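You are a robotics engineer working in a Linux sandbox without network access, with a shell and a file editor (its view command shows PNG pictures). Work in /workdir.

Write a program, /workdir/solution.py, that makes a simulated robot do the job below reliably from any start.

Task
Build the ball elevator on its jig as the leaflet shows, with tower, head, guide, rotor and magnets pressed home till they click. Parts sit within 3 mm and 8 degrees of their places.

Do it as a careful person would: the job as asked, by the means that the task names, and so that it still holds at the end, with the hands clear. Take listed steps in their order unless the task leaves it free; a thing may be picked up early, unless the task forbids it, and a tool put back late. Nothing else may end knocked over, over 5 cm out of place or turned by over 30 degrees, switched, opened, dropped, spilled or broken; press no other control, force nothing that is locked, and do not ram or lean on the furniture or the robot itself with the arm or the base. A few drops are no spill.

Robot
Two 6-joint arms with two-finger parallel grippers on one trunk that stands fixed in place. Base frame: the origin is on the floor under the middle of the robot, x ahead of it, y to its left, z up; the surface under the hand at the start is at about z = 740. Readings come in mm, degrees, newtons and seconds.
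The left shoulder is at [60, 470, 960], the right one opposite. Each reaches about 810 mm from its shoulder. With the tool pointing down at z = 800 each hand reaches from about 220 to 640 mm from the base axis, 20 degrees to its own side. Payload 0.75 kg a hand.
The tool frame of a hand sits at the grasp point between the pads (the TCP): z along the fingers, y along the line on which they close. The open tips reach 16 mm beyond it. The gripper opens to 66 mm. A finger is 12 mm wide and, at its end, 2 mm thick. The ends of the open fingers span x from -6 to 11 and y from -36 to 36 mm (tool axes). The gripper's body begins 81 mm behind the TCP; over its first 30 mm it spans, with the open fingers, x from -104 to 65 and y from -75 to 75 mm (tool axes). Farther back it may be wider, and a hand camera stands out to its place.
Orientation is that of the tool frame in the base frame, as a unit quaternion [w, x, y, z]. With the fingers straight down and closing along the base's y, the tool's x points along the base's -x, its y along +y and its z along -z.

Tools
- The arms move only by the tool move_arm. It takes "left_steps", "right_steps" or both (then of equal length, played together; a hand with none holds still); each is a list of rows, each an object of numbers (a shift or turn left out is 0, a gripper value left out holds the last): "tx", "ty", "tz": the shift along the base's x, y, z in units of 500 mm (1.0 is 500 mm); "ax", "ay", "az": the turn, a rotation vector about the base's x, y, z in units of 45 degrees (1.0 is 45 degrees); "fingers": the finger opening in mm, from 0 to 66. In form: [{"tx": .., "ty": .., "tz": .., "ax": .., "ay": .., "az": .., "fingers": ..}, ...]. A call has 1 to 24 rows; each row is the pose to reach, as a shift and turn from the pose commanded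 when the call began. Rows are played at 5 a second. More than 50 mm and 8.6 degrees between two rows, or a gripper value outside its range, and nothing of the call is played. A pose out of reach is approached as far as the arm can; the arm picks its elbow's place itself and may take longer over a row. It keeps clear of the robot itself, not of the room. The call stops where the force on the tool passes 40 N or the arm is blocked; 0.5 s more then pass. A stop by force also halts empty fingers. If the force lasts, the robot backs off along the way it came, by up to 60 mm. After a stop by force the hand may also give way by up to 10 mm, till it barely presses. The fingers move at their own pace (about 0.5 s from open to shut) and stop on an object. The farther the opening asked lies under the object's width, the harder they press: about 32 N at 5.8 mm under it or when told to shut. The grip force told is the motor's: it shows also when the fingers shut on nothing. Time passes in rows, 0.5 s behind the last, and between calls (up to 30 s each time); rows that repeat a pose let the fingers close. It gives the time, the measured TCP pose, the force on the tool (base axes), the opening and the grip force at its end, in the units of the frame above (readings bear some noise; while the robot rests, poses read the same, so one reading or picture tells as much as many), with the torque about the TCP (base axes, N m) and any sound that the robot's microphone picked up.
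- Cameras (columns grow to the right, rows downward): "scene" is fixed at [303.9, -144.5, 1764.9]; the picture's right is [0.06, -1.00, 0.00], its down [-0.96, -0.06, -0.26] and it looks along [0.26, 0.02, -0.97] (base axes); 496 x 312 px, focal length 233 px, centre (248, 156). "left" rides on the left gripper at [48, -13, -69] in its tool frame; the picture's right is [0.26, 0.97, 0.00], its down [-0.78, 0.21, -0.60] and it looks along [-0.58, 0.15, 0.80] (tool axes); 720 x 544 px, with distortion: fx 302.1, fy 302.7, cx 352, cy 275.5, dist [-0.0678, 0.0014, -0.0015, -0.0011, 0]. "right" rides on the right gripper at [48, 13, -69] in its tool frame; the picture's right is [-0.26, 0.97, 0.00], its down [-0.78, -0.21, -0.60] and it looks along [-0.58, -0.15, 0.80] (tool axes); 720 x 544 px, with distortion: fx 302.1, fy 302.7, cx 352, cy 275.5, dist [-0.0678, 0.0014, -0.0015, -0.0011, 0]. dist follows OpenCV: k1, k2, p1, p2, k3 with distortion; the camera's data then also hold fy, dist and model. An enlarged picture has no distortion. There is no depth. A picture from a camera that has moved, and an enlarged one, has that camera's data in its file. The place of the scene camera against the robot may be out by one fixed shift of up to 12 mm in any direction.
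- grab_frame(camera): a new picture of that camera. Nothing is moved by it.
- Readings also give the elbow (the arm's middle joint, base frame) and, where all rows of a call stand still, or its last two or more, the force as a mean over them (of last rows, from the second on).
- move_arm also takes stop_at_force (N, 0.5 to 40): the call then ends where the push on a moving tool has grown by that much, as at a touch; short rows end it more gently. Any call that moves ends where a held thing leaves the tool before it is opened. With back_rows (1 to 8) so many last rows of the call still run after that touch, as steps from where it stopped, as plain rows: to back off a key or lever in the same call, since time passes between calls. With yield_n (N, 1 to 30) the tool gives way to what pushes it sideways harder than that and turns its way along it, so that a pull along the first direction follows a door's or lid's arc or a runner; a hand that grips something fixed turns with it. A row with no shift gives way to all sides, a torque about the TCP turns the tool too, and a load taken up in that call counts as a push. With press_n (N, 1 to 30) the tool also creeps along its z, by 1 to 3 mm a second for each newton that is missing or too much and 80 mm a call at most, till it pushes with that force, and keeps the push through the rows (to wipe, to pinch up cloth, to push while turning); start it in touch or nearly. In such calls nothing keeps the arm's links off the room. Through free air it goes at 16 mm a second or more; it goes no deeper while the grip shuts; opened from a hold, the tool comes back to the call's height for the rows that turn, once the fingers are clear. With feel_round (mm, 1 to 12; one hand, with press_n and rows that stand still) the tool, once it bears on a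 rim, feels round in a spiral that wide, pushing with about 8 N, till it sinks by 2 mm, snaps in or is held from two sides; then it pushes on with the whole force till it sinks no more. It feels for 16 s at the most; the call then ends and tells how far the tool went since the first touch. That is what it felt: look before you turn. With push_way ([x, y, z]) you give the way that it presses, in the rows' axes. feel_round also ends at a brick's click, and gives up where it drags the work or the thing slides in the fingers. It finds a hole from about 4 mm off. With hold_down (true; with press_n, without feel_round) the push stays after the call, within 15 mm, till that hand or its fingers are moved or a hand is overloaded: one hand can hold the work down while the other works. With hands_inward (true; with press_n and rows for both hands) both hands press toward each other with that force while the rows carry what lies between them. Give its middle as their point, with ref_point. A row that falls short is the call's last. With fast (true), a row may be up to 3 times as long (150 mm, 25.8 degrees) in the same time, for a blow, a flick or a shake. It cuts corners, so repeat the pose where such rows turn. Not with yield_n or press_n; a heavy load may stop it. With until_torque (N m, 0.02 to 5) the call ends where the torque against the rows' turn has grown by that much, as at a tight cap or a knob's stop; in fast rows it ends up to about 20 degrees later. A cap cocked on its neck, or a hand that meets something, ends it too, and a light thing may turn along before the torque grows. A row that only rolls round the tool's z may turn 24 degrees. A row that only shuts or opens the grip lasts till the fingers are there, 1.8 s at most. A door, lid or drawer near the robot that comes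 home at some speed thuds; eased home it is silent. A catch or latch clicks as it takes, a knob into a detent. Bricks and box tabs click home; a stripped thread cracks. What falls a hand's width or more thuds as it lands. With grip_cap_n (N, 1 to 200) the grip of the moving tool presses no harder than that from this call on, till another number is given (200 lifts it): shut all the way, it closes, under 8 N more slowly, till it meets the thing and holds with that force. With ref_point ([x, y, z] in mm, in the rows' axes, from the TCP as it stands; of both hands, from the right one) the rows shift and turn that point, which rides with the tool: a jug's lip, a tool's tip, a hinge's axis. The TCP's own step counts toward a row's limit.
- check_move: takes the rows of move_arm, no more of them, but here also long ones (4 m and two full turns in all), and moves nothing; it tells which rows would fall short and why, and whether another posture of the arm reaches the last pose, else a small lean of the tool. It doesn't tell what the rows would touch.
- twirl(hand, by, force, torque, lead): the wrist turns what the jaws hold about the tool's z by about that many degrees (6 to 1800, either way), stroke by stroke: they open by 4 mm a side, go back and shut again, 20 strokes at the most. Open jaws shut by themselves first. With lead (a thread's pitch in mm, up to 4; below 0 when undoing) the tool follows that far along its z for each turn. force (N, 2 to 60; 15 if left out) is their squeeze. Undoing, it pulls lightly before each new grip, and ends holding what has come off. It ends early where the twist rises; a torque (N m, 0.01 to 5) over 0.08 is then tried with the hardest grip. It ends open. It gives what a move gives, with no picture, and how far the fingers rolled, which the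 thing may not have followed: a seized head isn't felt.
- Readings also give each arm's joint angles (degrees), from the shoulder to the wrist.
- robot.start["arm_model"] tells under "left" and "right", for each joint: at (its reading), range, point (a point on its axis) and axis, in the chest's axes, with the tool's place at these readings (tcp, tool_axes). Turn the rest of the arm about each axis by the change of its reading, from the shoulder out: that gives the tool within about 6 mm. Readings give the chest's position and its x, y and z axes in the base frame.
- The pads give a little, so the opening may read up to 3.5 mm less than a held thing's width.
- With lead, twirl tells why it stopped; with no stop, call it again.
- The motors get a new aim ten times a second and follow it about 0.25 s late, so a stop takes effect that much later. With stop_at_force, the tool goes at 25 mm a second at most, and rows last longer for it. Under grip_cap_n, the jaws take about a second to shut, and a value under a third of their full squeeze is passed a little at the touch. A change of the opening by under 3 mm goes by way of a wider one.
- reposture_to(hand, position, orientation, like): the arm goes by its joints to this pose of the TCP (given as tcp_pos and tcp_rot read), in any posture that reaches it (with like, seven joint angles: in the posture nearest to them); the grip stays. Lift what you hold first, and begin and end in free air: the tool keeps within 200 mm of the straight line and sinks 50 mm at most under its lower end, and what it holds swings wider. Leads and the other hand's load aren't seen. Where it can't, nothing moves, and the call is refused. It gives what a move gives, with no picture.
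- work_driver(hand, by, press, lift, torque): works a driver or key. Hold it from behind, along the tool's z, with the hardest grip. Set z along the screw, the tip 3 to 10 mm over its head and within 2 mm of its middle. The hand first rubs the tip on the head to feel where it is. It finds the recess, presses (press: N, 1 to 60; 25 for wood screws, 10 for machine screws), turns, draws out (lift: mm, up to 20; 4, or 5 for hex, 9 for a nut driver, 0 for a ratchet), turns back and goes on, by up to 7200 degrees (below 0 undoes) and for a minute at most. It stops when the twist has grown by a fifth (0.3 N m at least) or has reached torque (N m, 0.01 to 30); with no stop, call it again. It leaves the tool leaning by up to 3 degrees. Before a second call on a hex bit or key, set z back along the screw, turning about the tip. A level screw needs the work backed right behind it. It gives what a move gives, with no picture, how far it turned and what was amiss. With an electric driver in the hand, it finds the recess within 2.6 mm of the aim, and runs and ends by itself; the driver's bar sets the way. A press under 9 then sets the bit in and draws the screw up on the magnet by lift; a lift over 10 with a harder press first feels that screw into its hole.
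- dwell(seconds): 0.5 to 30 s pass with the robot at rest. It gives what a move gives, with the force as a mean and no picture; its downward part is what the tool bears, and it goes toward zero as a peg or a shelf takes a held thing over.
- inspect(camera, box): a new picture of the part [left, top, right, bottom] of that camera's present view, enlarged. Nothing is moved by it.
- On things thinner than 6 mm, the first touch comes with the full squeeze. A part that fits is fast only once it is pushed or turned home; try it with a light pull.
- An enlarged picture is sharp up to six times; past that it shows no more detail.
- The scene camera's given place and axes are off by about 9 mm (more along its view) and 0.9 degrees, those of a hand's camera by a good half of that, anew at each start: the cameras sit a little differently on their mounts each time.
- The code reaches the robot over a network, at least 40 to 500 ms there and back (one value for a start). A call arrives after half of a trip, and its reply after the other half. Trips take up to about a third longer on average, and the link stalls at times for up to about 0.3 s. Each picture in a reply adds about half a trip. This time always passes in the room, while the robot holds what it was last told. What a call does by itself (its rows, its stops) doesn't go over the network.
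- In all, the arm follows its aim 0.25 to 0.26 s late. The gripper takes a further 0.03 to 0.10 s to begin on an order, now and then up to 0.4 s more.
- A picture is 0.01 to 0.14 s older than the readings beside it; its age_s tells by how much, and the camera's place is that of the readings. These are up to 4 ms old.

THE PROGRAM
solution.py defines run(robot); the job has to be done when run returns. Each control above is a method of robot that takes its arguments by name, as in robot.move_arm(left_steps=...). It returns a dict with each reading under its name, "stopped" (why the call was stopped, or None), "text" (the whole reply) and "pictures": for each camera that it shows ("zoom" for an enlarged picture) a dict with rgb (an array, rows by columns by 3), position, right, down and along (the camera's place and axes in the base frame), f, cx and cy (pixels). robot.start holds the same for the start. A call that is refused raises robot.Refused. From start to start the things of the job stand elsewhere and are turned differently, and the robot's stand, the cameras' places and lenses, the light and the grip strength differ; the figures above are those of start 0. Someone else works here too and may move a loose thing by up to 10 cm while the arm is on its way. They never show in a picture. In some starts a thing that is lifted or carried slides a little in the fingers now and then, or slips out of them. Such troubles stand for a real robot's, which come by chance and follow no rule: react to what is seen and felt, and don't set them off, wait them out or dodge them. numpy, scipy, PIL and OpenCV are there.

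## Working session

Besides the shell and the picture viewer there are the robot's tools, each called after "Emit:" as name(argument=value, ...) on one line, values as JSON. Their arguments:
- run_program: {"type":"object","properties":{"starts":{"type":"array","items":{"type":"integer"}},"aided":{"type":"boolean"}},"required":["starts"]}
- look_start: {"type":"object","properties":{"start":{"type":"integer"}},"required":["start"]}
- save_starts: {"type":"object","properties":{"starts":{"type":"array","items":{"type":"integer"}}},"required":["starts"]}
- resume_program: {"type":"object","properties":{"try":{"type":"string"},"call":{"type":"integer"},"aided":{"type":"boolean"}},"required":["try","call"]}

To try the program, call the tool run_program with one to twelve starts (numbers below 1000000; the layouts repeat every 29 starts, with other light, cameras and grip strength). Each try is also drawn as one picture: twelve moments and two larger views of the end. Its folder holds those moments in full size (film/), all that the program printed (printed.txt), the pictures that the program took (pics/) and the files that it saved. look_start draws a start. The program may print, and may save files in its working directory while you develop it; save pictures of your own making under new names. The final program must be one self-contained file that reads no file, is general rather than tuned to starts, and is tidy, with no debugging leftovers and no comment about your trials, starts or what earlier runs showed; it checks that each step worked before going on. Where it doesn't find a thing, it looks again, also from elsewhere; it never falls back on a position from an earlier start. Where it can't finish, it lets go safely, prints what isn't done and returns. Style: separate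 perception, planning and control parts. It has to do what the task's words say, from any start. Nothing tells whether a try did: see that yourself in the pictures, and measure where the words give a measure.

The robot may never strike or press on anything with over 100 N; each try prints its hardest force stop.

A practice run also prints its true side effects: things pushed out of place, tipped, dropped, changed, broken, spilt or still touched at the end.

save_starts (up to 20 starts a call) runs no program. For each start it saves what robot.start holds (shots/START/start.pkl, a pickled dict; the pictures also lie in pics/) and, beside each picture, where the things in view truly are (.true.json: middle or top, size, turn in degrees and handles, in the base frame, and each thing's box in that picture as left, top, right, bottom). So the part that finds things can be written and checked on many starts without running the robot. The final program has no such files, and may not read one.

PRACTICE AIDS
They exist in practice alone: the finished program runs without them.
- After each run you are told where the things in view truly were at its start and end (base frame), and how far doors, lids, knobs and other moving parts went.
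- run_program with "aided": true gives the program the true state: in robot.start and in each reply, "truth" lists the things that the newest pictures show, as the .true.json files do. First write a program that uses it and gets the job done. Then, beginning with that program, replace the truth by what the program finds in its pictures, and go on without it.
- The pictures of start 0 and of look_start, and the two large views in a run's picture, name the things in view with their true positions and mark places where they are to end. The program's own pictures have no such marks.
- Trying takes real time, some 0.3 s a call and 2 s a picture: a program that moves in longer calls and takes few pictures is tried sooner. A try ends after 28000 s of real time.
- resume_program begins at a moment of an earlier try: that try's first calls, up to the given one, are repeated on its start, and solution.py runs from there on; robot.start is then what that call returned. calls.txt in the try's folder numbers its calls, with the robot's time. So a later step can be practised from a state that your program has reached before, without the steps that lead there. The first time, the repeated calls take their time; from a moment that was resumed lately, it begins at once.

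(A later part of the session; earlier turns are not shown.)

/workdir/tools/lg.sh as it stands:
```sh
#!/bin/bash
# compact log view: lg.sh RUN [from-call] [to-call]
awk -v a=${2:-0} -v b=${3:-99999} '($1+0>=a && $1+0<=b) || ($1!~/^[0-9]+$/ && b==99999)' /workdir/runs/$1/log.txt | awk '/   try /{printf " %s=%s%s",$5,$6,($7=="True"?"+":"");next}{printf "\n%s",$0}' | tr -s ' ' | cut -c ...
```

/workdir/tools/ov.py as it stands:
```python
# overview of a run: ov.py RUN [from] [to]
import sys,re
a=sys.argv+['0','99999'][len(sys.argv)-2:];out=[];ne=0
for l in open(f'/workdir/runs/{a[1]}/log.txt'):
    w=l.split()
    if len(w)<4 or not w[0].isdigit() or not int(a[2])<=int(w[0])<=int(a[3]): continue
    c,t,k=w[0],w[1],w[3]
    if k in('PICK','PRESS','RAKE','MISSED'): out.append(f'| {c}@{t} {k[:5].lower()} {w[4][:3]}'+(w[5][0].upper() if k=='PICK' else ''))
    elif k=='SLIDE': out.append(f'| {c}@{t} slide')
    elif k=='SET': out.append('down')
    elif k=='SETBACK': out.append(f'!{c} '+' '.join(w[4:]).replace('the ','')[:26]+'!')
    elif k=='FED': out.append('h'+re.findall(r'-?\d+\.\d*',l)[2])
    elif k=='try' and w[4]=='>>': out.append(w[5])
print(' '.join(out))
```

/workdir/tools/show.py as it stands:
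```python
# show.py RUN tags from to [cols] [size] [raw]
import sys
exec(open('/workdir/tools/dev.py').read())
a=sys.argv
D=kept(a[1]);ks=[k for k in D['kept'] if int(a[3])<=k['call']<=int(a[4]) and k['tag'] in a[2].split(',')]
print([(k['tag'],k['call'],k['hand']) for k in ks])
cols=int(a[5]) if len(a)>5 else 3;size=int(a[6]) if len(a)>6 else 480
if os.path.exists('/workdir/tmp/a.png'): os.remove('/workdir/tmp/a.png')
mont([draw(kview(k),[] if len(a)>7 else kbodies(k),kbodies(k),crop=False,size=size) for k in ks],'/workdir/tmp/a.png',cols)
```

```bash
cd /workdir; W=300 tools/lg.sh 049_start98 655 1035 | cut -c1-300
```

```text
 655 1008 70 audit 4 mot -1 z0.0 0.2/1 rot 99 z-0.2 0.2/1 foo 86 z-0.0 0.3/1 cov 95 z-0.1 0.6/1 gui 86 z-0.4 0.4/1 tow 84 z0.2 0.2/1 hea 82 z0.3 0.4/1
 655 1008 70 SAVED 655
 655 1008 72 route magnet 3.63 0.70 2.94 best [0.68 inf] [2.91 inf]
 655 1008 72 PICK magnet left [-0.34 0. -0.94] [0. 1. 0.] 10
 658 1017 72 glance magnet 0.74 [-0.03 0.34 0.04] 0.01 t=.6,-1.2,.6
 661 1021 73 glance magnet 0.84 [-0.04 0.04 0.04] 0.00 t=.8,.7,.3
 665 1027 73 gripped magnet 8.40 10 [-0.13 -0.68 -0.47 0.1 0.05 -0.11] q=90
 667 1029 73 hold magnet 8.40 [-0.2 0.2 -0.3 -0.4 -0.1 -0.1] q=97
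 670 1038 73 hold magnet 8.40 [ 0.1 -0. -0.1 -0.3 0.1 -0.1]
 672 1038 73 line up 0.84 [ 0.1 -0.1 -0. ] q=94
 675 1043 73 hold magnet 8.40 [ 0.1 -0. -0.1 -0.1 -0. -0.1]
 678 1043 74 line up 0.86 [ 0. -0.6 0.3] [ 0. 0.1 -0.1 0.2 -0. -0. ] ma2=83 ma0=63 ma1=96
 678 1043 74 STEADY tower 1.44 [-0.87 0. -0.5 ] [ 0. 0. 36.]
 682 1050 74 line up 0.87 [-0.8 -0. -0.4] t=-.9,-.3,1.5
 686 1055 75 line up 0.88 [-0.8 0.2 -0.5] t=.2,.4,-.4
 690 1062 75 gripped tower 41.40 42 [ 0.04 -0.29 0.44 0.12 0.1 0.38]
 693 1063 75 line up 0.84 [-0. -0.7 0.2] t=.9,.5,-.6 t=-.2,-.8,.0 t=-.7,.5,-.4 t=-.8,1.0,.6 t=-.4,.4,.1 e=.0,-.7,-.7 e=.1,-.4,-1.6 0N=4.7/0.4/0.1 2N=1.8/1.7/-0.1 1N=-0.1/0.4/-0.1 >>=SNAP 1N=-1.0/0.6/0.0
 705 1081 75 FED magnet [-0.3 0.5 -1.1 0. -0.1 0.3] 5 0
 713 1097 77 audit 5 mot -1 z0.1 0.1/2 rot 98 z-0.2 0.2/1 foo 86 z0.0 0.2/1 cov 94 z0.0 0.4/1 gui 86 z-0.4 0.4/1 tow 84 z0.2 0.2/1 mag 75 z0.0 0.0/0 hea 81 z0.5 0.5/0
 713 1097 77 SAVED 713
 713 1097 80 route magnet 2.93 2.06 21.53 best [1.19 inf] [2.79 inf]
 713 1097 80 PICK magnet left [ 0.87 0. -0.5 ] [0. 1. 0.] 10
 716 1107 80 glance magnet 0.02 [13.11 13.45 -0.24] 2.13
 717 1109 80 MISSED magnet
 723 1120 83 poses magnet [0.26 0.26 0.24 0.24 0.23]
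 723 1120 83 pinpoint magnet 0.26 [0.2, 0.15] [506.29 130.99 745.03] rise -0.86
 729 1132 83 clue [606. 68. 752.] 0.61 magnet=0.57+
 738 1145 84 poses magnet [0.84 0.84 0.35 0.25 0.23]
 738 1145 84 pinpoint magnet 0.84 [0.2, 0.15] [607.61 51.3 745.03] rise -0.74
 738 1145 84 SAVED 738
 738 1145 87 route magnet 3.39 0.59 2.80 best [0.59 1.89] [2.79 inf]
 738 1145 87 PICK magnet left [-0.17 0. -0.98] [0. 1. 0.] 10
 741 1152 87 glance magnet 0.78 [ 0.34 -0.31 0.03] 0.01 t=-.7,-.1,2.0 t=.3,.3,.0
 745 1158 87 glance magnet 0.73 [0.03 0.41 0.06] 0.07 t=1.5,-1.1,-.6 t=-1.2,1.0,.5 t=.3,-.8,-.2
 751 1167 87 gripped magnet 8.70 10 [-0.4 0.64 0.06 -0.09 -0.04 -0.16] q=90
 753 1170 87 hold magnet 8.40 [ 0.3 0.2 -0. 2.2 0.2 0.4] q=93
 756 1179 87 hold magnet 8.40 [ 0.1 0. -0.1 1.1 0.1 0.2]
 758 1179 88 line up 0.89 [ 0.4 -0.2 0.1] q=96
 762 1191 88 hold magnet 8.40 [ 0.1 0. -0.1 0.2 0. 0. ]
 765 1191 88 line up 0.90 [ 0.8 -0.1 0.5] [ 0.1 0.2 -0.6 0. 0.1 0. ] ma2=89 ma0=80 ma1=98
 765 1191 88 STEADY tower 1.43 [-0.87 0. -0.5 ] [ 0. 0. 36.]
 771 1206 89 line up 0.88 [-0.5 0. -0.3] t=-.2,1.3,1.8 t=-1.3,-.2,-.0
 776 1213 90 line up 0.90 [-1.3 -0.1 0.1] t=-.4,-.4,-.4
 780 1219 90 gripped tower 41.40 42 [ 1.11 0.85 0.28 -0.18 0.33 -0.05]
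 783 1220 90 line up 0.90 [ 0.7 -0.5 0.3] t=-1.7,.4,-.4 t=1.1,1.5,-.8 t=.2,.4,-.0 e=-.3,-.2,-.0 e=-.2,.0,-1.6 0N=3.8/0.1/-0.0 0N=2.8/0.3/0.1 0N=1.5/0.5/0.1 0N=0.8/0.3/0.1 0N=-0.0/0.3/0.1 0N=-0.4/0.6/0.1 >>=SNAP 2N=-1.5/0.8/0.2
 796 1239 90 FED magnet [-0.1 0.7 -1.8 0.2 0.2 0.2] 6 0
 805 1256 91 audit 6 mot -1 z0.0 0.2/2 rot 98 z0.0 0.1/1 foo 87 z-0.0 0.2/1 cov 93 z0.1 0.5/1 gui 85 z-0.3 0.4/1 tow 84 z0.2 0.2/1 mag 79 z0.0 0.0/0 hea 79 z0.4 0.4/1 mag -1 z0.0 0.0/0
 805 1256 91 SAVED 805
 805 1256 94 RAKE magnet [625.63 48.68 759.48] [571.07 80.18 759.48] t=-1.0,.1,.4
 818 1286 94 clue [566. 80. 752.] 0.71 magnet=0.58+
 827 1301 95 poses magnet [0.84 0.71 0.7 0.36 0.24]
 827 1301 95 pinpoint magnet 0.84 [0.2, 0.15] [565.81 65.38 745.03] rise -0.51
 827 1301 95 SAVED 827
 827 1301 99 route magnet 6.87 3.87 inf best [3.87 inf] [ 2.71 37.39]
 827 1301 99 PICK magnet left [0.94 0.34 0. ] [0. 0. 1.] 15
 832 1320 99 glance magnet 0.79 [0.29 0.37 0.01] 0.39 t=-.4,.8,.7
 835 1324 99 glance magnet 0.65 [0.48 0.17 0.02] 0.67 t=.1,-.2,.9
 839 1330 99 gripped magnet 13.80 15 [ 0.14 0.14 -0.97 0.01 -0.02 -0.04] q=95
 841 1333 99 hold magnet 13.80 [-0.7 0.2 -0.6 -0.3 -0. 0.4]
 841 1333 100 SET DOWN [369.25 220.18 749.03] q=96
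 844 1339 100 hold magnet 13.80 [-0.1 -0. -0.1 -0.1 -0. 0.1] 0N=7.9/0.2 0N=6.7/0.2 0N=5.9/0.3 0N=5.8/0.4 2N=5.7/0.8
 859 1360 100 poses magnet [0.91 0.36]
 859 1360 100 pinpoint magnet 0.91 [0.2, 0.15] [368.18 221.16 749.03] rise -0.95
 859 1360 100 SAVED 859
 859 1360 104 route magnet 3.65 2.76 12.93 best [0.92 inf] [ 2.71 37.39]
 859 1360 105 PICK magnet left [ 0.77 0. -0.64] [0. 1. 0.] 10
 863 1373 105 glance magnet 0.95 [-0.41 -0.03 0.03] 0.11 t=-.4,2.9,.2 t=.4,-.4,.1
 867 1379 105 glance magnet 0.95 [-0.04 -0.04 0.05] 0.05 t=.4,1.0,-.7 t=.4,-.6,-.4
 872 1386 105 gripped magnet 8.40 10 [-0.4 0.95 0.43 -0.39 0.07 0.42] q=95
 874 1389 105 hold magnet 8.40 [ 0.2 0.6 0.1 -0.9 -1.4 1.1]
 874 1389 105 SET DOWN [375. 225. 744.] q=98
 877 1397 105 hold magnet 8.40 [ 0. -0.2 0.1 -0.7 -0.6 0.8] 0N=9.5/0.3 0N=6.7/0.1 0N=6.1/0.1 0N=5.3/0.1 0N=5.0/0.3 2N=5.0/0.5
 895 1425 106 poses magnet [0.91 0.42 0.35]
 895 1425 106 pinpoint magnet 0.91 [0.2, 0.15] [376.59 224.96 744. ] rise -1.22
 895 1425 106 SAVED 895
 895 1425 109 route magnet 3.22 0.50 2.71 best [0.5 inf] [ 2.71 37.39]
 895 1425 109 PICK magnet left [-0.17 0. -0.98] [0. 1. 0.] 10
 899 1437 109 glance magnet 0.81 [-0.13 -0.09 0.01] 0.04 t=.1,.3,2.0 t=-.5,-.0,-.3
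 903 1442 109 glance magnet 0.84 [-0.19 -0.05 0.02] 0.02 t=.1,.1,.2
 907 1448 109 gripped magnet 8.40 10 [-0.53 -0.35 -0.31 0.15 -0.08 -0.04] q=96
 909 1450 109 hold magnet 8.40 [ 0.1 0.3 -0.1 0.2 -0.1 0. ] q=96
 912 1457 109 hold magnet 8.40 [ 0.2 -0. -0. 0.1 0.1 0. ]
 914 1457 110 line up 0.80 [-0.4 -0.3 -0.5] q=97
 917 1463 110 hold magnet 8.40 [ 0. 0. -0.1 0. -0. 0. ]
 920 1463 111 line up 0.83 [-0.8 0.5 -0.3] [ 0.2 0.1 -0.7 -0. 0.2 0. ] ma2=84 ma0=73 ma1=95
 920 1463 111 STEADY tower 1.43 [-0.87 0. -0.5 ] [ 0. 0. 36.]
 924 1470 111 line up 0.86 [-0.8 -0.1 -0.4] t=-1.5,-.1,.8
 928 1474 112 line up 0.89 [-1.2 -0.2 -0.2] t=.4,.3,.1
 932 1481 112 gripped tower 41.40 42 [-0. -0.3 -0.09 -0.02 -0.06 0.08]
 935 1482 112 line up 0.83 [-1.3 -0.1 -0.7] t=.7,.2,-1.2 t=-.4,.6,.1 t=-1.7,-.3,-.1 t=-.4,.7,.6 t=-.3,.3,-.1 e=.6,-.5,-.2 e=1.0,-.5,-1.8 0N=3.9/1.0/0.1 0N=3.1/1.3/0.1 0N=2.1/0.4/0.2 0N=1.1/0.4/0.2 0N=-0.3/0.6/0.2 0N=-1.6/0.9/0.2 0N=-2.6/1.2/0.2 0N=-2.7/1.0/0.5 2N=-3.1/1.0/0.6 3N=-3.9/1.4/0.6 3N=-4.1
 956 1510 113 line up 0.89 [-0.1 0.1 -0.4] 
 956 1510 113 FED magnet [ 1.7 0.1 0.2 -2. -1.1 0.2] 6 0 0N=-0.7/1.2/-0.2 0N=-1.4/1.2/-0.1 0N=-1.7/1.2/-0.1 2N=-2.3/0.9/-0.1 2N=-2.6/1.0/-0.1 4N=-3.1/1.1/-0.1 4N=-3.5/1.2/-0.1 4N=-3.4/1.3/0.0
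 967 1522 114 line up 0.88 [-1. 0.3 -0.8] 
 967 1522 114 FED magnet [ 1.6 -0.4 0.2 -2.4 -1.6 0.1] 6 0 q=92
 969 1524 114 hold magnet 8.40 [ 1. 0. 0.1 -0.2 0.9 -0. ]
 971 1524 114 line up 0.86 [-1.1 -0.1 -1.2] t=1.1,-.3,.0 t=-.5,.0,-.1 e=.7,-.7,-.1 e=.7,-.2,-1.3 e=.3,-1.5,-4.1 0N=1.1/0.6/-0.0 0N=-0.1/0.9/-0.1 0N=-1.5/0.9/-0.1 0N=-2.6/0.4/-0.1 0N=-3.2/0.4/0.0 0N=-3.3/0.5/0.0 2N=-4.5/0.5/-0.1 2N=-4.5/0.5/0.1 3N=-4.9/0.7/0.1 3N=-5.1/0.7/0.1
 990 1547 115 line up 0.88 [-1.4 0. -1.2] 
 990 1547 115 FED magnet [ 0.1 0.3 1.1 -0.5 -0.1 0.1] 6 0 0N=0.4/0.3/0.0 0N=-0.9/0.1/-0.0 0N=-1.8/0.3/-0.0 0N=-1.9/0.4/0.0 2N=-2.7/0.2/0.1 2N=-3.1/0.4/0.1 4N=-3.8/0.7/0.1 4N=-4.1/0.9/0.1
1001 1560 116 line up 0.88 [-1.5 -0. -1.2] 
1001 1560 116 FED magnet [ 0.2 -0.2 0.1 -1.8 -0.6 -0.1] 6 0 q=92
1003 1562 116 hold magnet 8.40 [ 0.1 -0. -0.2 -0.1 0.3 -0. ]
1005 1562 116 line up 0.85 [-0.9 0.1 -1.2] t=-1.5,.5,.7 t=.9,-.6,-.8 t=.3,-.3,-.4 e=.6,-.1,.1 e=.4,.4,-1.7 0N=4.4/0.3/-0.1 0N=3.8/0.4/0.0 0N=2.5/0.3/-0.1 0N=1.5/0.3/-0.1 0N=0.5/0.3/-0.1 0N=-0.0/0.3/-0.1 0N=-1.5/0.3/-0.1 0N=-2.0/0.1/0.0 0N=-2.2/0.1/0.1 2N=-3.0/0.3/0.1 2N=-3.3/0.4/0.1 3N=-3.7/0.7/0.2 
1027 1590 117 line up 0.87 [-1.2 0.5 -1.4] 
1027 1590 117 FED magnet [ 0.2 -0.1 0.8 -1.4 -0.8 -0.1] 6 0
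1032 1598 117 SETBACK the magnet didn't go in
1032 1598 117 SAVED 1032 jig=0.96/0.65
```

```bash
cd /workdir; grep -n -i "magnet" src/20_shapes.py src/55_grasps.py src/50_space.py src/40_finding.py | cut -c1-200; sed -n 1,95p src/55_grasps.py; grep -n -A22 "def rotor" src/20_shapes.py; grep -n -B2 -A14 "def finger_shape" src/*.py | cut -d- -f3- | cut -c1-170; grep -n "^PAD\|^FINGER" src/*.py
```

```text
src/20_shapes.py:96:    "magnet": Shape([np.vstack([prism(circle(5), 0.7, 14.3), prism(circle(4.3), 0, 15)])], "plain", 0.8),
src/20_shapes.py:102:PARTS = ("foot", "tower", "cover", "motor", "head", "guide", "rotor", "magnet", "magnet", "magnet")
src/20_shapes.py:103:LEVEL = ("rotor", "magnet")   # these go in level, while the other hand steadies the elevator
src/20_shapes.py:117:    "magnet": Join("rotor", shift(ROTOR_ARM, 0, 2.95), 6.65, (0, 0, 0), (0.8, 0.8), 3.2, True, (0.2, 0.2, 0.5, 1.5, 1.5, 1)),
src/20_shapes.py:119:USUAL_RESTS = {"cover": 5, "guide": 12, "magnet": 2}
src/20_shapes.py:126:    return [np.eye(4)] + [turn(X * 180)] * (kind == "motor") + [turn_about((0, 0, 7.5), X * 180)] * (kind == "magnet")
src/55_grasps.py:18:    "magnet": [((0, 0, 13.4), Y, 10, 0), ((0, 0, 7.5), Z, 15, 4)],
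src/55_grasps.py:20:POKES = {"guide": (-1, -0.5, 13.2), "magnet": (0, 0, 15)}   # where the tips of the shut fingers press a small part home
src/55_grasps.py:30:    if kind == "magnet":
src/55_grasps.py:44:        for angle, side in itertools.product(range(0, 360, 10), (1, -1)[:1 if kind == "magnet" else 2]):
src/55_grasps.py:85:    From right above, the camera sees little past the fingers; and a magnet that is held from the side jams in its ring.
src/55_grasps.py:87:    if kind == "magnet":
src/55_grasps.py:102:    """The ways of lying in which a part can be set down, each with a cost. A magnet that leans a little rights itself."""
src/55_grasps.py:103:    if kind == "magnet":
src/55_grasps.py:165:        yaws = range(0, 120 if self.kind == "rotor" else 360, 40 if self.kind == "magnet" else 30)
src/55_grasps.py:167:        if self.kind not in ("motor", "magnet") and all(rest[2, :3] @ self.part.T[2, :3] < 0.995 for rest, _ in ways):
src/55_grasps.py:171:                                      for yaw in yaws[:1 if self.kind == "magnet" and not fee else None]])
src/50_space.py:23:    "magnet": blocks((-5, 5, -5, 5, 0, 15)),
src/40_finding.py:6:SURE = dict.fromkeys(PARTS, 0.6) | {"motor": 0.55, "magnet": 0.62}   # the quality from which a sighting is believed
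src/40_finding.py:40:    if kind == "magnet":
src/40_finding.py:254:    if thing.kind in ("motor", "magnet"):
src/40_finding.py:281:    if kind == "magnet":
src/40_finding.py:292:        period = {"magnet": 10 if upright else 180, "rotor": 120 if upright else 360}.get(kind, 360)
src/40_finding.py:355:    if kind == "magnet":
src/40_finding.py:358:    flat = angle_between(up, Z) < (8 if kind == "magnet" else 2.5) and kind != "guide"
src/40_finding.py:412:    A magnet among the caught parts is known to sit exactly in its seat.
src/40_finding.py:414:    fast = [part for part in caught if part.kind == "magnet"]
src/40_finding.py:445:    twist, swivel = {"rotor": (4, 5), "magnet": (0.5, 1)}.get(part.kind, (1.5, 5))
src/40_finding.py:458:    return sight_tie(part, tool, eye, (0.2, 0.2, 1, 0.5, 0.5, 0.5) if part.kind == "magnet" else (0.2, 0.2, 2.5, 1, 2, 1))
src/40_finding.py:464:    A part that is mostly hidden is taken to have stayed. So are the distance and the lean of a magnet, which is too small
src/40_finding.py:472:    if kind == "magnet":

# ======================================================================================================
# Planning: how to hold the parts
# ======================================================================================================

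# Where the pads meet a part: the point between them, the line along which they close, the width, and a cost.
PINCHES = {
    "jig": [((0, 42.2 * side, 14), Y, 25.5, 0) for side in (1, -1)] + [((60.3 * side, 0, 14), X, 29.5, 2) for side in (1, -1)],
    "foot": [((5, 0, 10), Y, 58, 0), ((38.4, 0, 10.5), X, 13.2, 2), ((4, 20, 7), Z, 14, 5), ((4, -20, 7), Z, 14, 5)],
    "tower": [((0, 0, 36), Y, 42, 0), ((0, 0, 50), Y, 42, 0.3), ((0, 15, 36), X, 29, 1.5), ((0, -15, 36), X, 29, 1.5)],
    "cover": [((4.7, 0, 28.7), Y, 25.9, 0), ((4.7, 0, 28.7), X, 9.4, 0), ((2, 0, 17), Z, 34, 5)],
    "motor": [((5, 0, 4), Y, 16, 0), ((4, 0, 1), Y, 16, 0.2), ((21, 0, 0), Y, 20, 3), ((19, 0, 0), Z, 16, 3),
              ((11.5, 0, 0), X, 43.6, 6)],
    "head": [((-3, 4, 51.5), Y, 40.15, 0), ((-3.2, 8, 50.5), X, 36.5, 0.8), ((0, 0, 6), Y, 42, 3)],
    "guide": [((-1, -0.8, 9.6), Y, 13.3, 0), ((-20, -5.5, 6.6), Z, 13.2, 2), ((-24.2, -13.3, 6.6), Z, 13.2, 2.5),
              ((-24.6, -14.5, 6.6), heading(-24), 8.4, 4), ((-10.6, -10.5, 6.6), heading(38), 52.5, 7)],
    "rotor": [((0, 0, 17), heading(angle), 15.7, 0) for angle in (0, 30)] + [((24, 0, 4.8), Y, 9.7, 4)],
    "magnet": [((0, 0, 13.4), Y, 10, 0), ((0, 0, 7.5), Z, 15, 4)],
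}
POKES = {"guide": (-1, -0.5, 13.2), "magnet": (0, 0, 15)}   # where the tips of the shut fingers press a small part home
POKE_GAP = 2.5
ONLY_TO_CARRY = 3   # a pinch that costs so much isn't used to put the part in
STAND_OFF = 45.0
Grasps = namedtuple("Grasps", "tools widths costs")   # the tool poses are in the part's frame


@lru_cache(maxsize=None)
def same_ways(kind):
    """The turns of a part that make no difference to the elevator."""
    if kind == "magnet":
        return np.array([twin @ turn(Z * angle) for twin in twins(kind) for angle in range(0, 360, 15)])
    return np.array(twins(kind)[:1 if kind == "motor" else None])


@lru_cache(maxsize=None)
def grasps(kind, poking=False):
    """The ways to hold a part, or to stand ready to poke it."""
    found, pinches, pads = [], PINCHES[kind], [PAD]
    if poking:
        pinches, pads = [(POKES[kind] + POKE_GAP * Z, line, 0, 0) for line in (Y, X)], FINGER_END[[0, 7]] * (1, 0, 1)
    for (point, line, width, cost), pad in itertools.product(pinches, pads):
        balls = hand_balls(None, width + 1.5)
        balls = np.vstack([balls - (0, 0, back, 0) for back in (0, 8, 16, 30)])
        for angle, side in itertools.product(range(0, 360, 10), (1, -1)[:1 if kind == "magnet" else 2]):
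            tool = pose(point, axes_from(X if line[2] else -Z, side * line)) @ turn(Y * angle) @ pose(-pad)
            if (SHAPES[kind].distance(apply(tool, balls[:, :3])) > balls[:, 3] + 0.9 * POKE_GAP * poking).all():
                found.append((tool, width, cost))
    return Grasps(*(np.array(column) for column in zip(*found)))


def reach_costs(limb, tools, out):
    """What it costs the joints to come to each tool pose along its z, and to leave it this way; and the postures."""
    stations = np.stack([tools, tools @ shift(z=-12), tools @ shift(z=-STAND_OFF), pose(out * 12) @ tools,
                         pose(out * 35) @ tools], -3)
    postures = limb.posture(stations)
    room = limb.room(postures).min(-1)
    smooth = np.ptp(postures, axis=-2).max(-1) < 40
    return np.where(smooth & (room > 0), 6 / (np.abs(room) + 4), np.inf), postures


def hold_costs(limb, kind, holds, T, out, space=None, least=0.2):
    """For each grasp of a part at pose T its cost, and the turn of the part that suits it best.

    The hand keeps the least clearance from the space; without one, only from the level on which the part lies.
    """
    tools, widths = T @ same_ways(kind)[:, None] @ holds.tools, holds.widths
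    costs = np.full(tools.shape[:2], np.inf)
    for width in np.unique(widths):
        balls = hand_balls(limb, min(width + 6, WIDE_OPEN))
        level = TABLE if space else apply(T, SHAPES[kind].corners)[:, 2].min()
        height = (tools[..., 2, :3] @ balls[:, :3].T - 1.3 * balls[:, 3]).min(-1) + tools[..., 2, 3] - level
        chosen = (height > 1) & (widths == width)
        reach, postures = reach_costs(limb, tools[chosen], out)
        clearance, good = np.minimum(height[chosen], 8), np.isfinite(reach)
        if space and good.any():
            clearance[good] = space.clearance(limb, postures[good].reshape(-1, 6), balls, 8).reshape(good.sum(), -1).min(1)
        costs[chosen] = reach + np.where(clearance > least, 3 / (np.abs(clearance - least) + 0.9), np.inf)
    costs += 0.5 * (1 + tools[..., 2, 2]) + 0.5 * (1 + tools[..., :3, 2] @ out)
    return costs.min(0), same_ways(kind)[costs.argmin(0)]


def fitting_costs(kind, tools):
    """What it costs to put a part in with the tool at these poses in its frame.

    From right above, the camera sees little past the fingers; and a magnet that is held from the side jams in its ring.
    """
    if kind == "magnet":
        return np.interp(-tools[:, 2, 2], (0.3, 0.64, 0.76, 0.86), (30, 10, 2, 0))
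    return np.interp(tools[:, 2, 0], (0.88, 0.98), (0, 2.5))


def widest_opening(limb, tool, width, space):
    """The opening with which to come to a grasp, or leave it."""
    postures = limb.posture(np.array([tool @ shift(z=-back) for back in (0, 6, 14, 30)]))
    openings = np.minimum(width + np.array([18, 13, 9, 6]), WIDE_OPEN)
79:def rotor_shape():
80-    """The rotor lies on its back, with the knob along +z."""
81-    ring = carved([prism(circle(7.85, (ROTOR_ARM, 0)), 0, 9.6)], prism(circle(5.1, (ROTOR_ARM, 0)), 2.95, 20))
82-    arm = ring + [box(0, ROTOR_ARM - 6, -4.83, 4.83, 0, 9.6)]
83-    arms = [apply(turn(Z * angle), piece) for angle in (0, 120, 240) for piece in arm]
84-    return Shape(arms + [prism(circle(10.85), 0, 9.6), prism(circle(7.78), 9.6, 22.5)], "green", 1.2)
85-
86-
87-def tray_shape(holders):
88-    rim = carved([prism(rounded(-110, 110, -110, 110, 6), 0, 10)], prism(rounded(-107, 107, -107, 107, 3), 4, 20))
89-    return Shape(rim + holders, "plain", 3.0)
90-
91-
92-RINGS = [(-80, 72), (-40, 72), (0, 72)]
93-SHAPES = {
94-    "jig": jig_shape(), "foot": foot_shape(), "tower": tower_shape(), "cover": cover_shape(),
95-    "motor": motor_shape(), "head": head_shape(), "guide": guide_shape(), "rotor": rotor_shape(),
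96-    "magnet": Shape([np.vstack([prism(circle(5), 0.7, 14.3), prism(circle(4.3), 0, 15)])], "plain", 0.8),
97-    "leaflet": Shape([prism([(-96, 0), (96, 0), (38, 265)], -210, 210, 1)], "plain", 6.0),
98-    "table": Shape([box(-400, 400, -625, 625, -25, 0)], "plain", 20.0),
99-    "dark tray": tray_shape([box(64, 77, 35.5, 73, 4, 19)]),
100-    "white tray": tray_shape([prism(rounded(24, 86, 38, 90, 4), 4, 13)] + [prism(circle(9, c, 12), 4, 9) for c in RINGS]),
101-}

@lru_cache(maxsize=32)
src/20_shapes.py:139:def finger_shape(opening, whole=True):
    """Both fingers in the tool frame; without their back parts, they keep only the edges that are exact."""
    pieces = [FINGER_END] + FINGER_BACK * whole
    shape = Shape([(piece + Y * opening / 2) * (1, side, 1) for piece in pieces for side in (1, -1)], "black", 0.7)
    if not whole:
        shape.edges = tuple(a[shape.edges[0][:, 2] > -18] for a in shape.edges)
    return shape

src/20_shapes.py:129:FINGER_END = np.vstack([box(-1.23, 8.66, 0, 1.69, 15.26, 15.26), box(-17.58, 17.81, 4.59, 21.62, -30, -30)])
src/20_shapes.py:130:FINGER_BACK = [np.vstack([box(-16, 15.5, 3.2, 17.5, -24, -24), box(-24, 24.5, 6.3, 26, -42, -50), box(-21, 20, 6.3, 26, -58, -58)]),
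src/20_shapes.py:134:PAD = np.array([3.7, 0, 13.5])
src/50_space.py:44:FINGER_BALLS = np.vstack([finger_points(), [(x, 15, -45, 14) for x in (-12, 2, 15)], [(x, 12, -68, 14) for x in (-10, 8)]])
```

```bash
cd /workdir; export OMP_NUM_THREADS=1; timeout 100 python3 tools/show.py 049_start98 line 950 995 2 640 raw
```

```text
[('line', 956, 'left'), ('line', 956, 'left'), ('line', 967, 'left'), ('line', 967, 'left'), ('line', 971, 'left'), ('line', 971, 'left'), ('line', 990, 'left'), ('line', 990, 'left')]
```

```bash
cd /workdir; for r in runs/049_* runs/048_* runs/047_*; do b=$(basename $r); o=$(python3 tools/ov.py $b | grep -o "pick rot.*" | sed 's/.*pick rot[LR][^|]*//' | sed 's/[0-9]*@[0-9]* //g; s/pick mag//g; s/ h-\?[0-9.]*/./g; s/![0-9]* magnet didn.t go in!/X/g; s/press /p/g' | tr -d ' ' | cut -c1-150); l=$(grep "pinpoint magnet" $r/log.txt | head -3 | awk '{print $(NF-2)}' | tr -d ']' | tr '\n' ' '); [ -n "$o" ] && echo "${b:1:2}_${b#*start} [$l] $o"; done
```

```text
49_30 [   ] |LSNAP.|LSNAP.|LSNAP.
49_32 [   ] |LSNAP.|LSNAP.|LSNAP.
49_48 [   ] |Ldown|RSNAP.|RSNAP.|Ldown|R!873stoppedinrow18(right.!|Rdown|RSNAP.
49_51 [   ] |LSNAP.|LSNAP.|LSNAP.
49_54 [   ] |Ldown|RSNAP.|press.ea|Ldown|RSNAP.|RSNAP.
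49_57 [745.02   ] |Ldown|RSNAP.|Ldown|R.SNAP.|RSNAP.|press.ea
49_58 [   ] |Ldown|RSNAP.|Ldown|RSNAP.|RSNAP.
49_65 [   ] |LSNAP.|LSNAP.|LSNAP.
49_67 [745.03   ] |Ldown|L.....Xdown|press.ea|L.....Xdown|press.ea|L.....Xdown|press.ea|L.....Xdown|press.ea|L
49_70 [   ] |LSNAP.|LSNAP.|LSNAP.
49_72 [   ] |Ldown|RSNAP.|RSNAP.|RSNAP.
49_98 [ 745.03  ] |LSNAP.|L|missemag|LSNAP.|rakemag|Ldown|Ldown|L.....Xdown|L.....Xdown|L.....Xdown|L.....Xdown|L.!1630elevatorisn'twhereitwa!
48_20 [   ] |LSNAP.|LSNAP.|LSNAP.
48_21 [   ] |Ldown|Ldown|Ldown|Ldown|Ldown|Ldown|Ldown|Ldown|Ldown|Ldown|Ldown|Ldown|Ldown|Ldown|Ldown|Ldown|LSNAP.|LSNAP.|LSNAP.
48_23 [   ] |Rdown|LSNAP.|LSNAP.|LSNAP.
48_24 [   ] |RSNAP.|Ldown|RSNAP.|Ldown|RSNAP.
48_26 [   ] |Ldown|RSNAP.|Ldown|R.SNAP.|RSNAP.
48_27 [   ] |RSNAP.|RSNAP.|Ldown|R.SNAP.
48_62 [   ] |Ldown|R....SNAP.|press.eaPOPSNAP|Ldown|R.....Xdown|press.ea|RSNAP.|RSNAP.
48_69 [745.03   ] |Ldown|Ldown|Ldown|L..!875stoppedinrow6(left.an!down|press.eaPOP|ptowSNAP|L!1012stoppedinrow6(left.an!down|L...!1133magnet.asturnedinfinge!down|press.
47_33 [   ] |Ldown|RSNAPPOP.|R......POP..Xdown|press.eaSNAP|press.ea|RSNAP.|press.ea|Ldown|RSNAP.|Rdown|R........X.
47_34 [   ] |Ldown|Ldown|Ldown|Ldown|Ldown|Ldown|LSNAP.|press.ea|LSNAP.|LSNAP.
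47_35 [   ] |Ldown|R..POP....!910magnet.asturnedinfinge!down|press.eaPOP|press.eaSNAP|prot|R..!1117magnet.asturnedinfinge!down|press.eaPOP|ptowSNAP|RSNAP.|Ldown|R
47_37 [   ] |Ldown|L..POPSNAP......Xdown|press.ea|LSNAP.|press.ea|LSNAP.|LSNAP.
47_38 [745.03   ] |L......!898magnet.asturnedinfinge!!914nowheretotakemagnetas!!930nowheretotakemagnetas!!947nowheretotakemagnetas!!964nowheretotakemagnetas!!981nowhere
47_39 [   ] |LSNAP.|LSNAP.|L|missemag|LSNAP.
47_40 [ 745.03  ] |LSNAP.|L........X........Xdown|L........X........Xdown|L
47_41 [   ] |LSNAP.|L!838stoppedinrow12(left.a!|LSNAP.|Ldown|L........X........Xdown|L
47_46 [   ] |LSNAP.|L.SNAP.|LSNAP.
```

View /workdir/tmp/a.png

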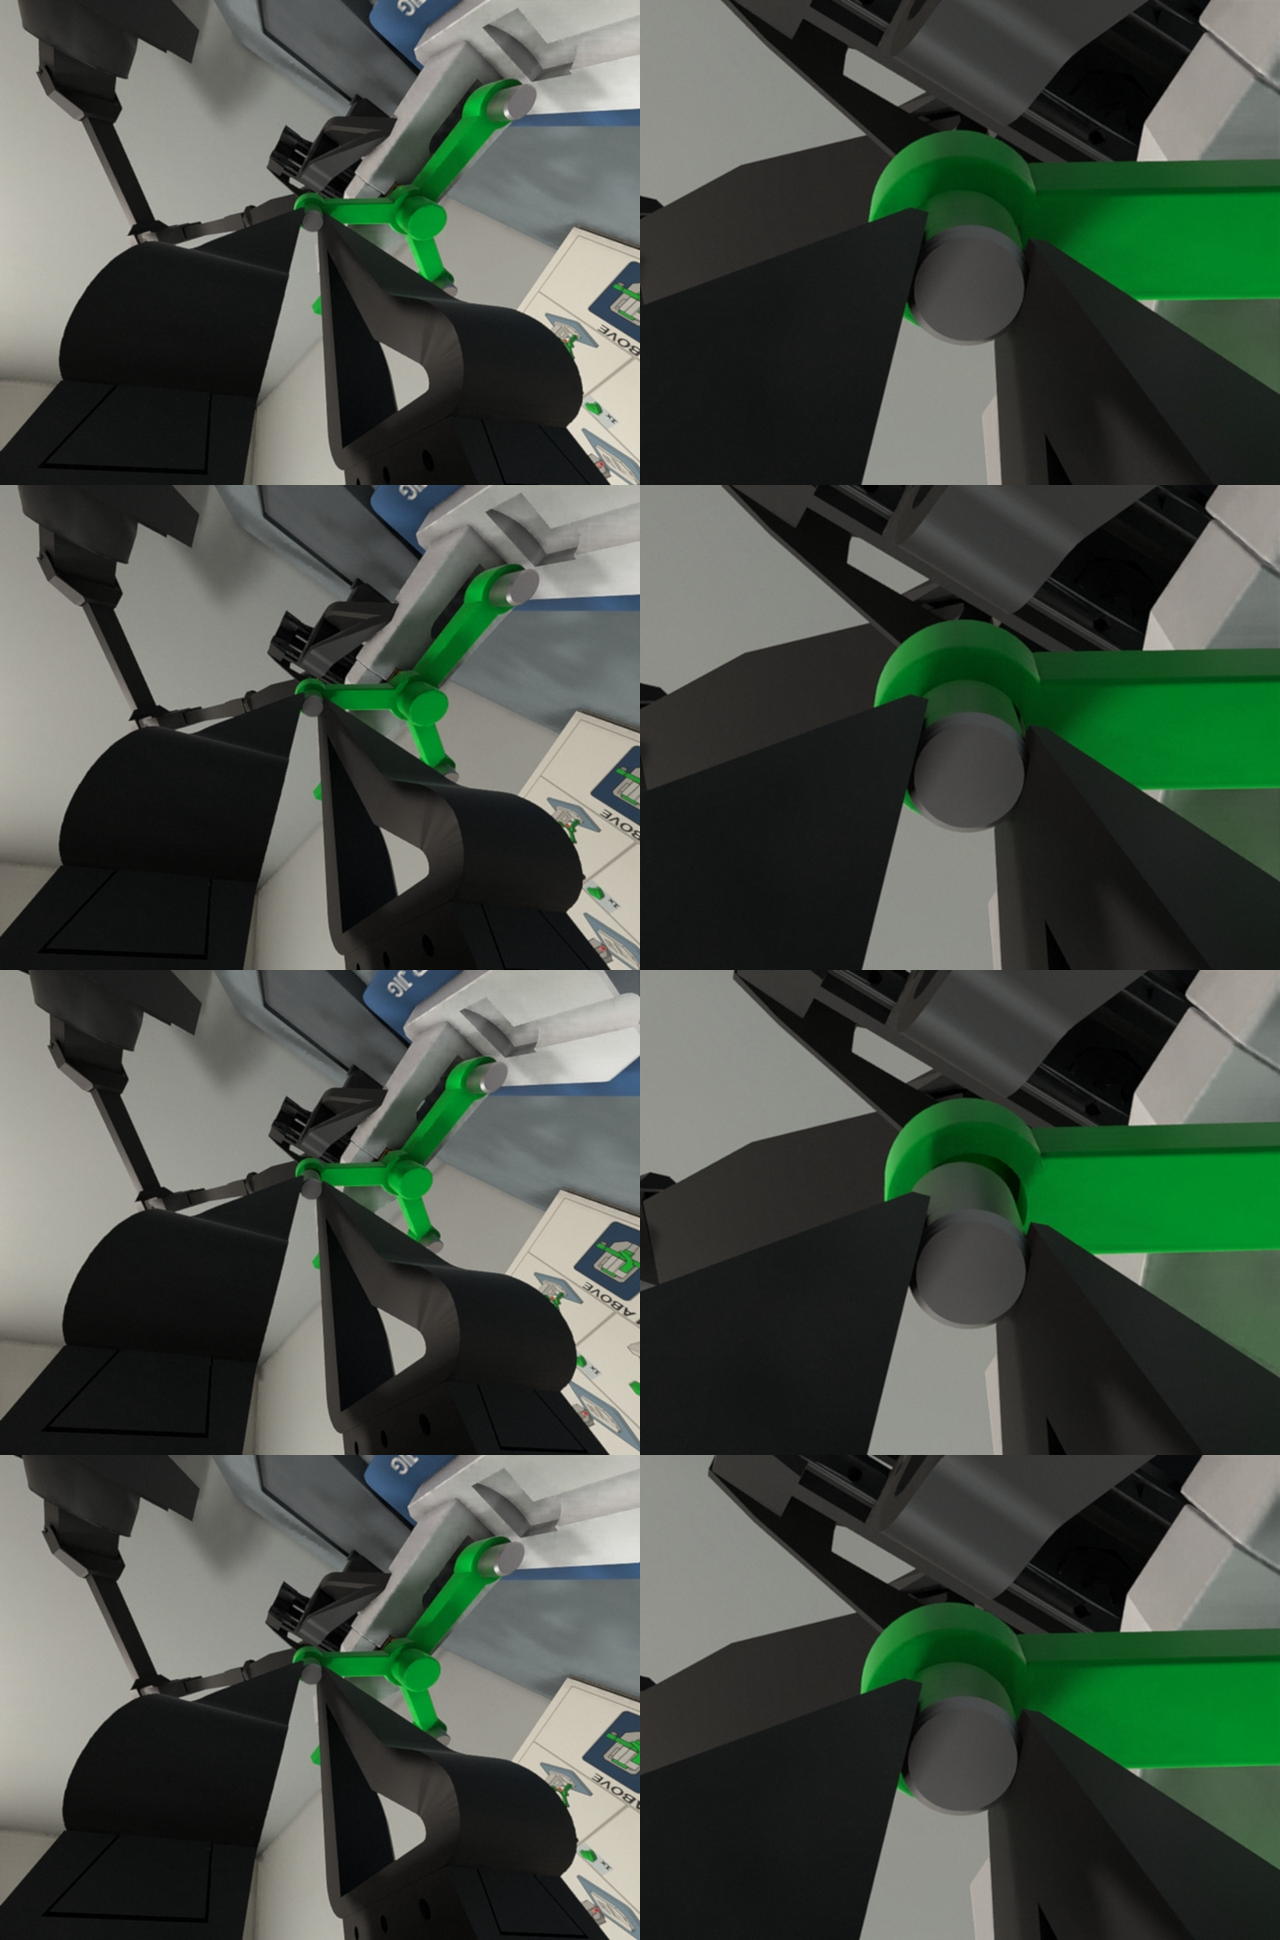

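```bash
cd /workdir; export OMP_NUM_THREADS=1; cat tools/show.py | head -30; grep -n "def kept\|def kview\|def mont" -A8 tools/dev.py | head -50; sed -n 95,235p src/55_grasps.py
```

```text
# show.py RUN tags from to [cols] [size] [raw]
import sys
exec(open('/workdir/tools/dev.py').read())
a=sys.argv
D=kept(a[1]);ks=[k for k in D['kept'] if int(a[3])<=k['call']<=int(a[4]) and k['tag'] in a[2].split(',')]
print([(k['tag'],k['call'],k['hand']) for k in ks])
cols=int(a[5]) if len(a)>5 else 3;size=int(a[6]) if len(a)>6 else 480
if os.path.exists('/workdir/tmp/a.png'): os.remove('/workdir/tmp/a.png')
mont([draw(kview(k),[] if len(a)>7 else kbodies(k),kbodies(k),crop=False,size=size) for k in ks],'/workdir/tmp/a.png',cols)
36:def kept(run):
37-    D=pickle.load(open(f'/workdir/runs/{run}/kept.pkl','rb')) if os.path.exists(f'/workdir/runs/{run}/kept.pkl') else {'kept':[]}
38-    if os.path.exists(f'/workdir/runs/{run}/kept.stream'):
39-        f=open(f'/workdir/runs/{run}/kept.stream','rb')
40-        while f.peek(1): D['kept'].append(pickle.load(f))
41-    return D
42:def kview(k):
43-    cam=Body(k['camera']);sc=[Body(T,HAND_BODY if w=='hand' else finger_shape(round(w))) for T,w in k['screens']]
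44-    v=View(dict(rgb=cv2.imdecode(k['jpg'],1),f=k['f'],cx=k['middle'][0]+.5,cy=k['middle'][1]+.5),cam,None,k['reading'],sc);v.hand=k['hand'];return v
45-def kbodies(k): return [Thing(n,T) for n,T in k['bodies']]
46-NAMES={'elevator jig':'jig','elevator foot':'foot','motor cover':'cover','gear motor':'motor','elevator tower':'tower','chute head':'head','curved ball guide':'guide','three-armed rotor':'rotor','rod magnet':'magnet','elevator parts tray':'dark tray','rotor parts tray':'white tray','ball elevator leaflet':'leaflet'}
47-def mytruth(D):
48-    tj=[t for t in D['truth'] if 'jig' in t['name']][0];J=D['jig'];W=pose([*J[:2,3],740],axes_from(Z,J[:3,1]))@inverse(pose([*tj['centre'][:2],740])@turn(Z*tj['yaw']))
49-    return [(NAMES[t['name']],apply(W,t['centre']),t['yaw']+turn_of(W)[2],t['tilt']) for t in D['truth'] if t['name'] in NAMES]
50-def start_of(s): return pickle.load(open(f'/workdir/shots/{s}/start.pkl','rb'))
    openings = np.minimum(width + np.array([18, 13, 9, 6]), WIDE_OPEN)
    clearances = np.array([space.clearance(limb, postures, hand_balls(limb, opening), 3).min() for opening in openings])
    return openings[np.argmax(clearances > clearances.max() - 0.3)]


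@lru_cache(maxsize=None)
def steady_rests(kind):
    """The ways of lying in which a part can be set down, each with a cost. A magnet that leans a little rights itself."""
    if kind == "magnet":
        return [(rest_pose(SHAPES[kind], turn(Y * lean)[:3, :3]), fee) for lean, fee in ((0, 0), (11, 1), (21, 4), (90, 5))]
    found = []
    for rest in rests(kind)[:1 if kind == "motor" else None]:
        corners, middle = apply(rest, SHAPES[kind].corners), apply(rest, SHAPES[kind].middle)
        sides = ConvexHull(corners[corners[:, 2] < 0.3, :2]).equations
        tipping = np.arctan2(-(sides[:, :2] @ middle[:2] + sides[:, 2]).max(), middle[2]) / RAD
        if tipping > 7:
            found.append((rest, 20 / tipping))
    return sorted(found, key=lambda item: item[1] - item[0][2, 2])[:6]


def free_spots(things, radius, wishes):
    """For each wished place the nearest one where a part of this size has room on the table or a tray."""
    table = next(thing for thing in things if thing.kind == "table")
    spots = np.array([(x, y, 0.0) for x in range(240, 600, 15) for y in range(-420, 421, 15)])
    spots = spots[apply(inverse(table.T), spots)[:, 0] > radius - 375]
    spots[:, 2] = [level_at(spot, things) for spot in spots]
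    room = np.full(len(spots), 60.0)
    for thing in things:
        for T, half in BULK[thing.kind]["tray" in thing.kind:]:
            room = np.minimum(room, box_distance(spots + 5 * Z, thing.T @ T, half) - radius - 15 * (thing.kind in PINCHES))
    penalty = np.where(room > 4, 1500 / (np.abs(room) + 5), np.inf)
    return np.unique([spots[np.argmin(norm(spots[:, :2] - wish, axis=1) + penalty)] for wish in wishes], axis=0)


class Route:
    """The cheapest way for a part to its seat: in one hold, or set down and taken anew once or twice.

    Without a seat, the part is only put aside.
    """

    DETOUR = 6.0
    SWAY = 2.5   # how far aside a hand may stray at the seat
    WISHES = [(280, 0), (430, 0), (370, 220), (370, -220)]

    def __init__(self, limbs, part, things, host=None, seat=None, fees=(0, 0), reserved=()):
        """The fees are for putting the part in with each limb; it isn't set down where the reserved things are to go."""
        self.limbs, self.part, self.kind, self.holds = limbs, part, part.kind, grasps(part.kind)
        others = [thing for thing in things if thing is not part]
        self.space, self.things, self.stops = Space(others), others + list(reserved), None
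        self.host, self.seat, self.at_seat, self.seat_fees = host, None, np.zeros((2, len(self.holds.costs))), fees
        if host is not None:
            self.seat = host.T @ seat
            swayed = [Thing(host.kind, pose(self.seat[:3, :3] @ sway) @ host.T) for sway in self.SWAY * heading(range(0, 360, 90))]
            self.seat_space = Space(others + swayed)
            self.at_seat = np.array([self.seat_costs(limb, self.holds)[0] + fee for limb, fee in zip(limbs, fees)])
            self.at_seat += np.where(self.holds.costs < ONLY_TO_CARRY, self.holds.costs / 2, np.inf)

    def seat_costs(self, limb, holds, least=0.2):
        costs, twists = hold_costs(limb, self.kind, holds, self.seat, self.seat[:3, 2], self.seat_space, least)
        return costs + fitting_costs(self.kind, holds.tools), twists

    def lying_costs(self, T, space):
        return np.array([hold_costs(limb, self.kind, self.holds, T, Z, space)[0] for limb in self.limbs]) + self.holds.costs / 2

    def taking_costs(self):
        return self.lying_costs(self.part.T, self.space)

    def lay_out_stops(self):
        """Lists where and how the part may be set down on the way; the way that it lay before is one."""
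        shape = SHAPES[self.kind]
        yaws = range(0, 120 if self.kind == "rotor" else 360, 40 if self.kind == "magnet" else 30)
        ways = steady_rests(self.kind)
        if self.kind not in ("motor", "magnet") and all(rest[2, :3] @ self.part.T[2, :3] < 0.995 for rest, _ in ways):
            ways = ways + [(rest_pose(shape, self.part.T[:3, :3]), 2.5)]
        self.spots = free_spots(self.things, 0.85 * shape.radius, self.WISHES)
        self.stops, self.fees = zip(*[(pose(spot) @ turn(Z * yaw) @ rest, self.DETOUR + fee) for spot in self.spots for rest, fee in ways
                                      for yaw in yaws[:1 if self.kind == "magnet" and not fee else None]])
        self.at_stops, self.checked = np.array([self.lying_costs(T, None) for T in self.stops]), set()

    def best_stop(self, arrival):
        """The cost and index of the best stop, by a function that gives the cost of getting the part to each."""
        if self.stops is None:
            self.lay_out_stops()
        while True:
            onward = (self.at_stops + self.at_seat).min((1, 2)) + self.fees
            by_another = (self.at_stops + onward[:, None, None]).min(0)
            totals = arrival() + np.minimum(onward, (self.at_stops + by_another).min((1, 2)) + self.fees)
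            best = totals.argmin()
            if best in self.checked:
                return totals[best], best
            self.at_stops[best] = self.lying_costs(self.stops[best], self.space)
            self.checked.add(best)

    def first_hold(self, shunned):
        """Which limb takes the part, by which grasp, and with which turn of the part; or None."""
        taking = self.taking_costs() + shunned
        totals = taking + (np.inf if self.seat is None else self.at_seat)
        if totals.min() > taking.min() + self.at_seat.min() + self.DETOUR + 1:
            cost, stop = self.best_stop(lambda: (self.at_stops + taking).min((1, 2)))
            if cost < totals.min():
                totals = self.at_stops[stop] + taking
        if np.isinf(totals.min()):
            return None
        side, index = np.unravel_index(totals.argmin(), totals.shape)
        log("   route", self.kind, totals.min(), taking[side, index], self.at_seat[side, index], "best", taking.min(1), self.at_seat.min(1))
        return side, index, hold_costs(self.limbs[side], self.kind, self.holds, self.part.T, Z, self.space)[1][index]

    def goal(self, limb, in_hand, width, may_fit):
        """The pose to which to bring the part as it is held, and whether that is its seat.

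        Where the fingers reach past the part, it is let go from as low as they allow.
        """
        hold = Grasps(inverse(in_hand)[None], np.array([width]), np.zeros(1))
        if may_fit and self.seat is not None:
            (direct,), (twist,) = self.seat_costs(limb, hold, -0.6)
            if direct + self.seat_fees[self.limbs.index(limb)] < self.at_seat.min() + self.DETOUR + 2:
                return self.seat @ twist, True
        if self.stops is None:
            self.lay_out_stops()
        for lift in (shift(z=height) for height in (0, 3, 7)):
            arrivals = [hold_costs(limb, self.kind, hold, lift @ T, Z, self.space) for T in self.stops]
            cost, stop = self.best_stop(lambda: np.concatenate([costs for costs, _ in arrivals]))
            if np.isfinite(cost):
                return lift @ self.stops[stop] @ arrivals[stop][1][0], False
        return self.last_resort(limb, hold), False

    def last_resort(self, limb, hold):
        """A pose just over the table in which to let go of the part, with the fingers straight down."""
        hanging = rest_pose(SHAPES[self.kind], (turn(X * 180) @ inverse(hold.tools[0]))[:3, :3])
        for height, spot, yaw in itertools.product((0, 5, 12), self.spots, range(0, 360, 90)):
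            T = pose(spot + height * Z) @ turn(Z * yaw) @ hanging
            (cost,), (twist,) = hold_costs(limb, self.kind, hold, T, Z, self.space)
            if cost < 5:
                return T @ twist
        raise Setback("nowhere to take the %s as it is held" % self.kind)


def approach(kind, height):
    """A part's pose against its seat as it comes in; motor and head come from the front a little, to miss the cover."""
    ahead = np.interp(height - JOINS[kind].depth, (-1.3, 2.5, 6, 27), (0, 0.95, 4.5, 7)) * (kind in ("motor", "head"))
    return shift(-ahead, 0, height)
```

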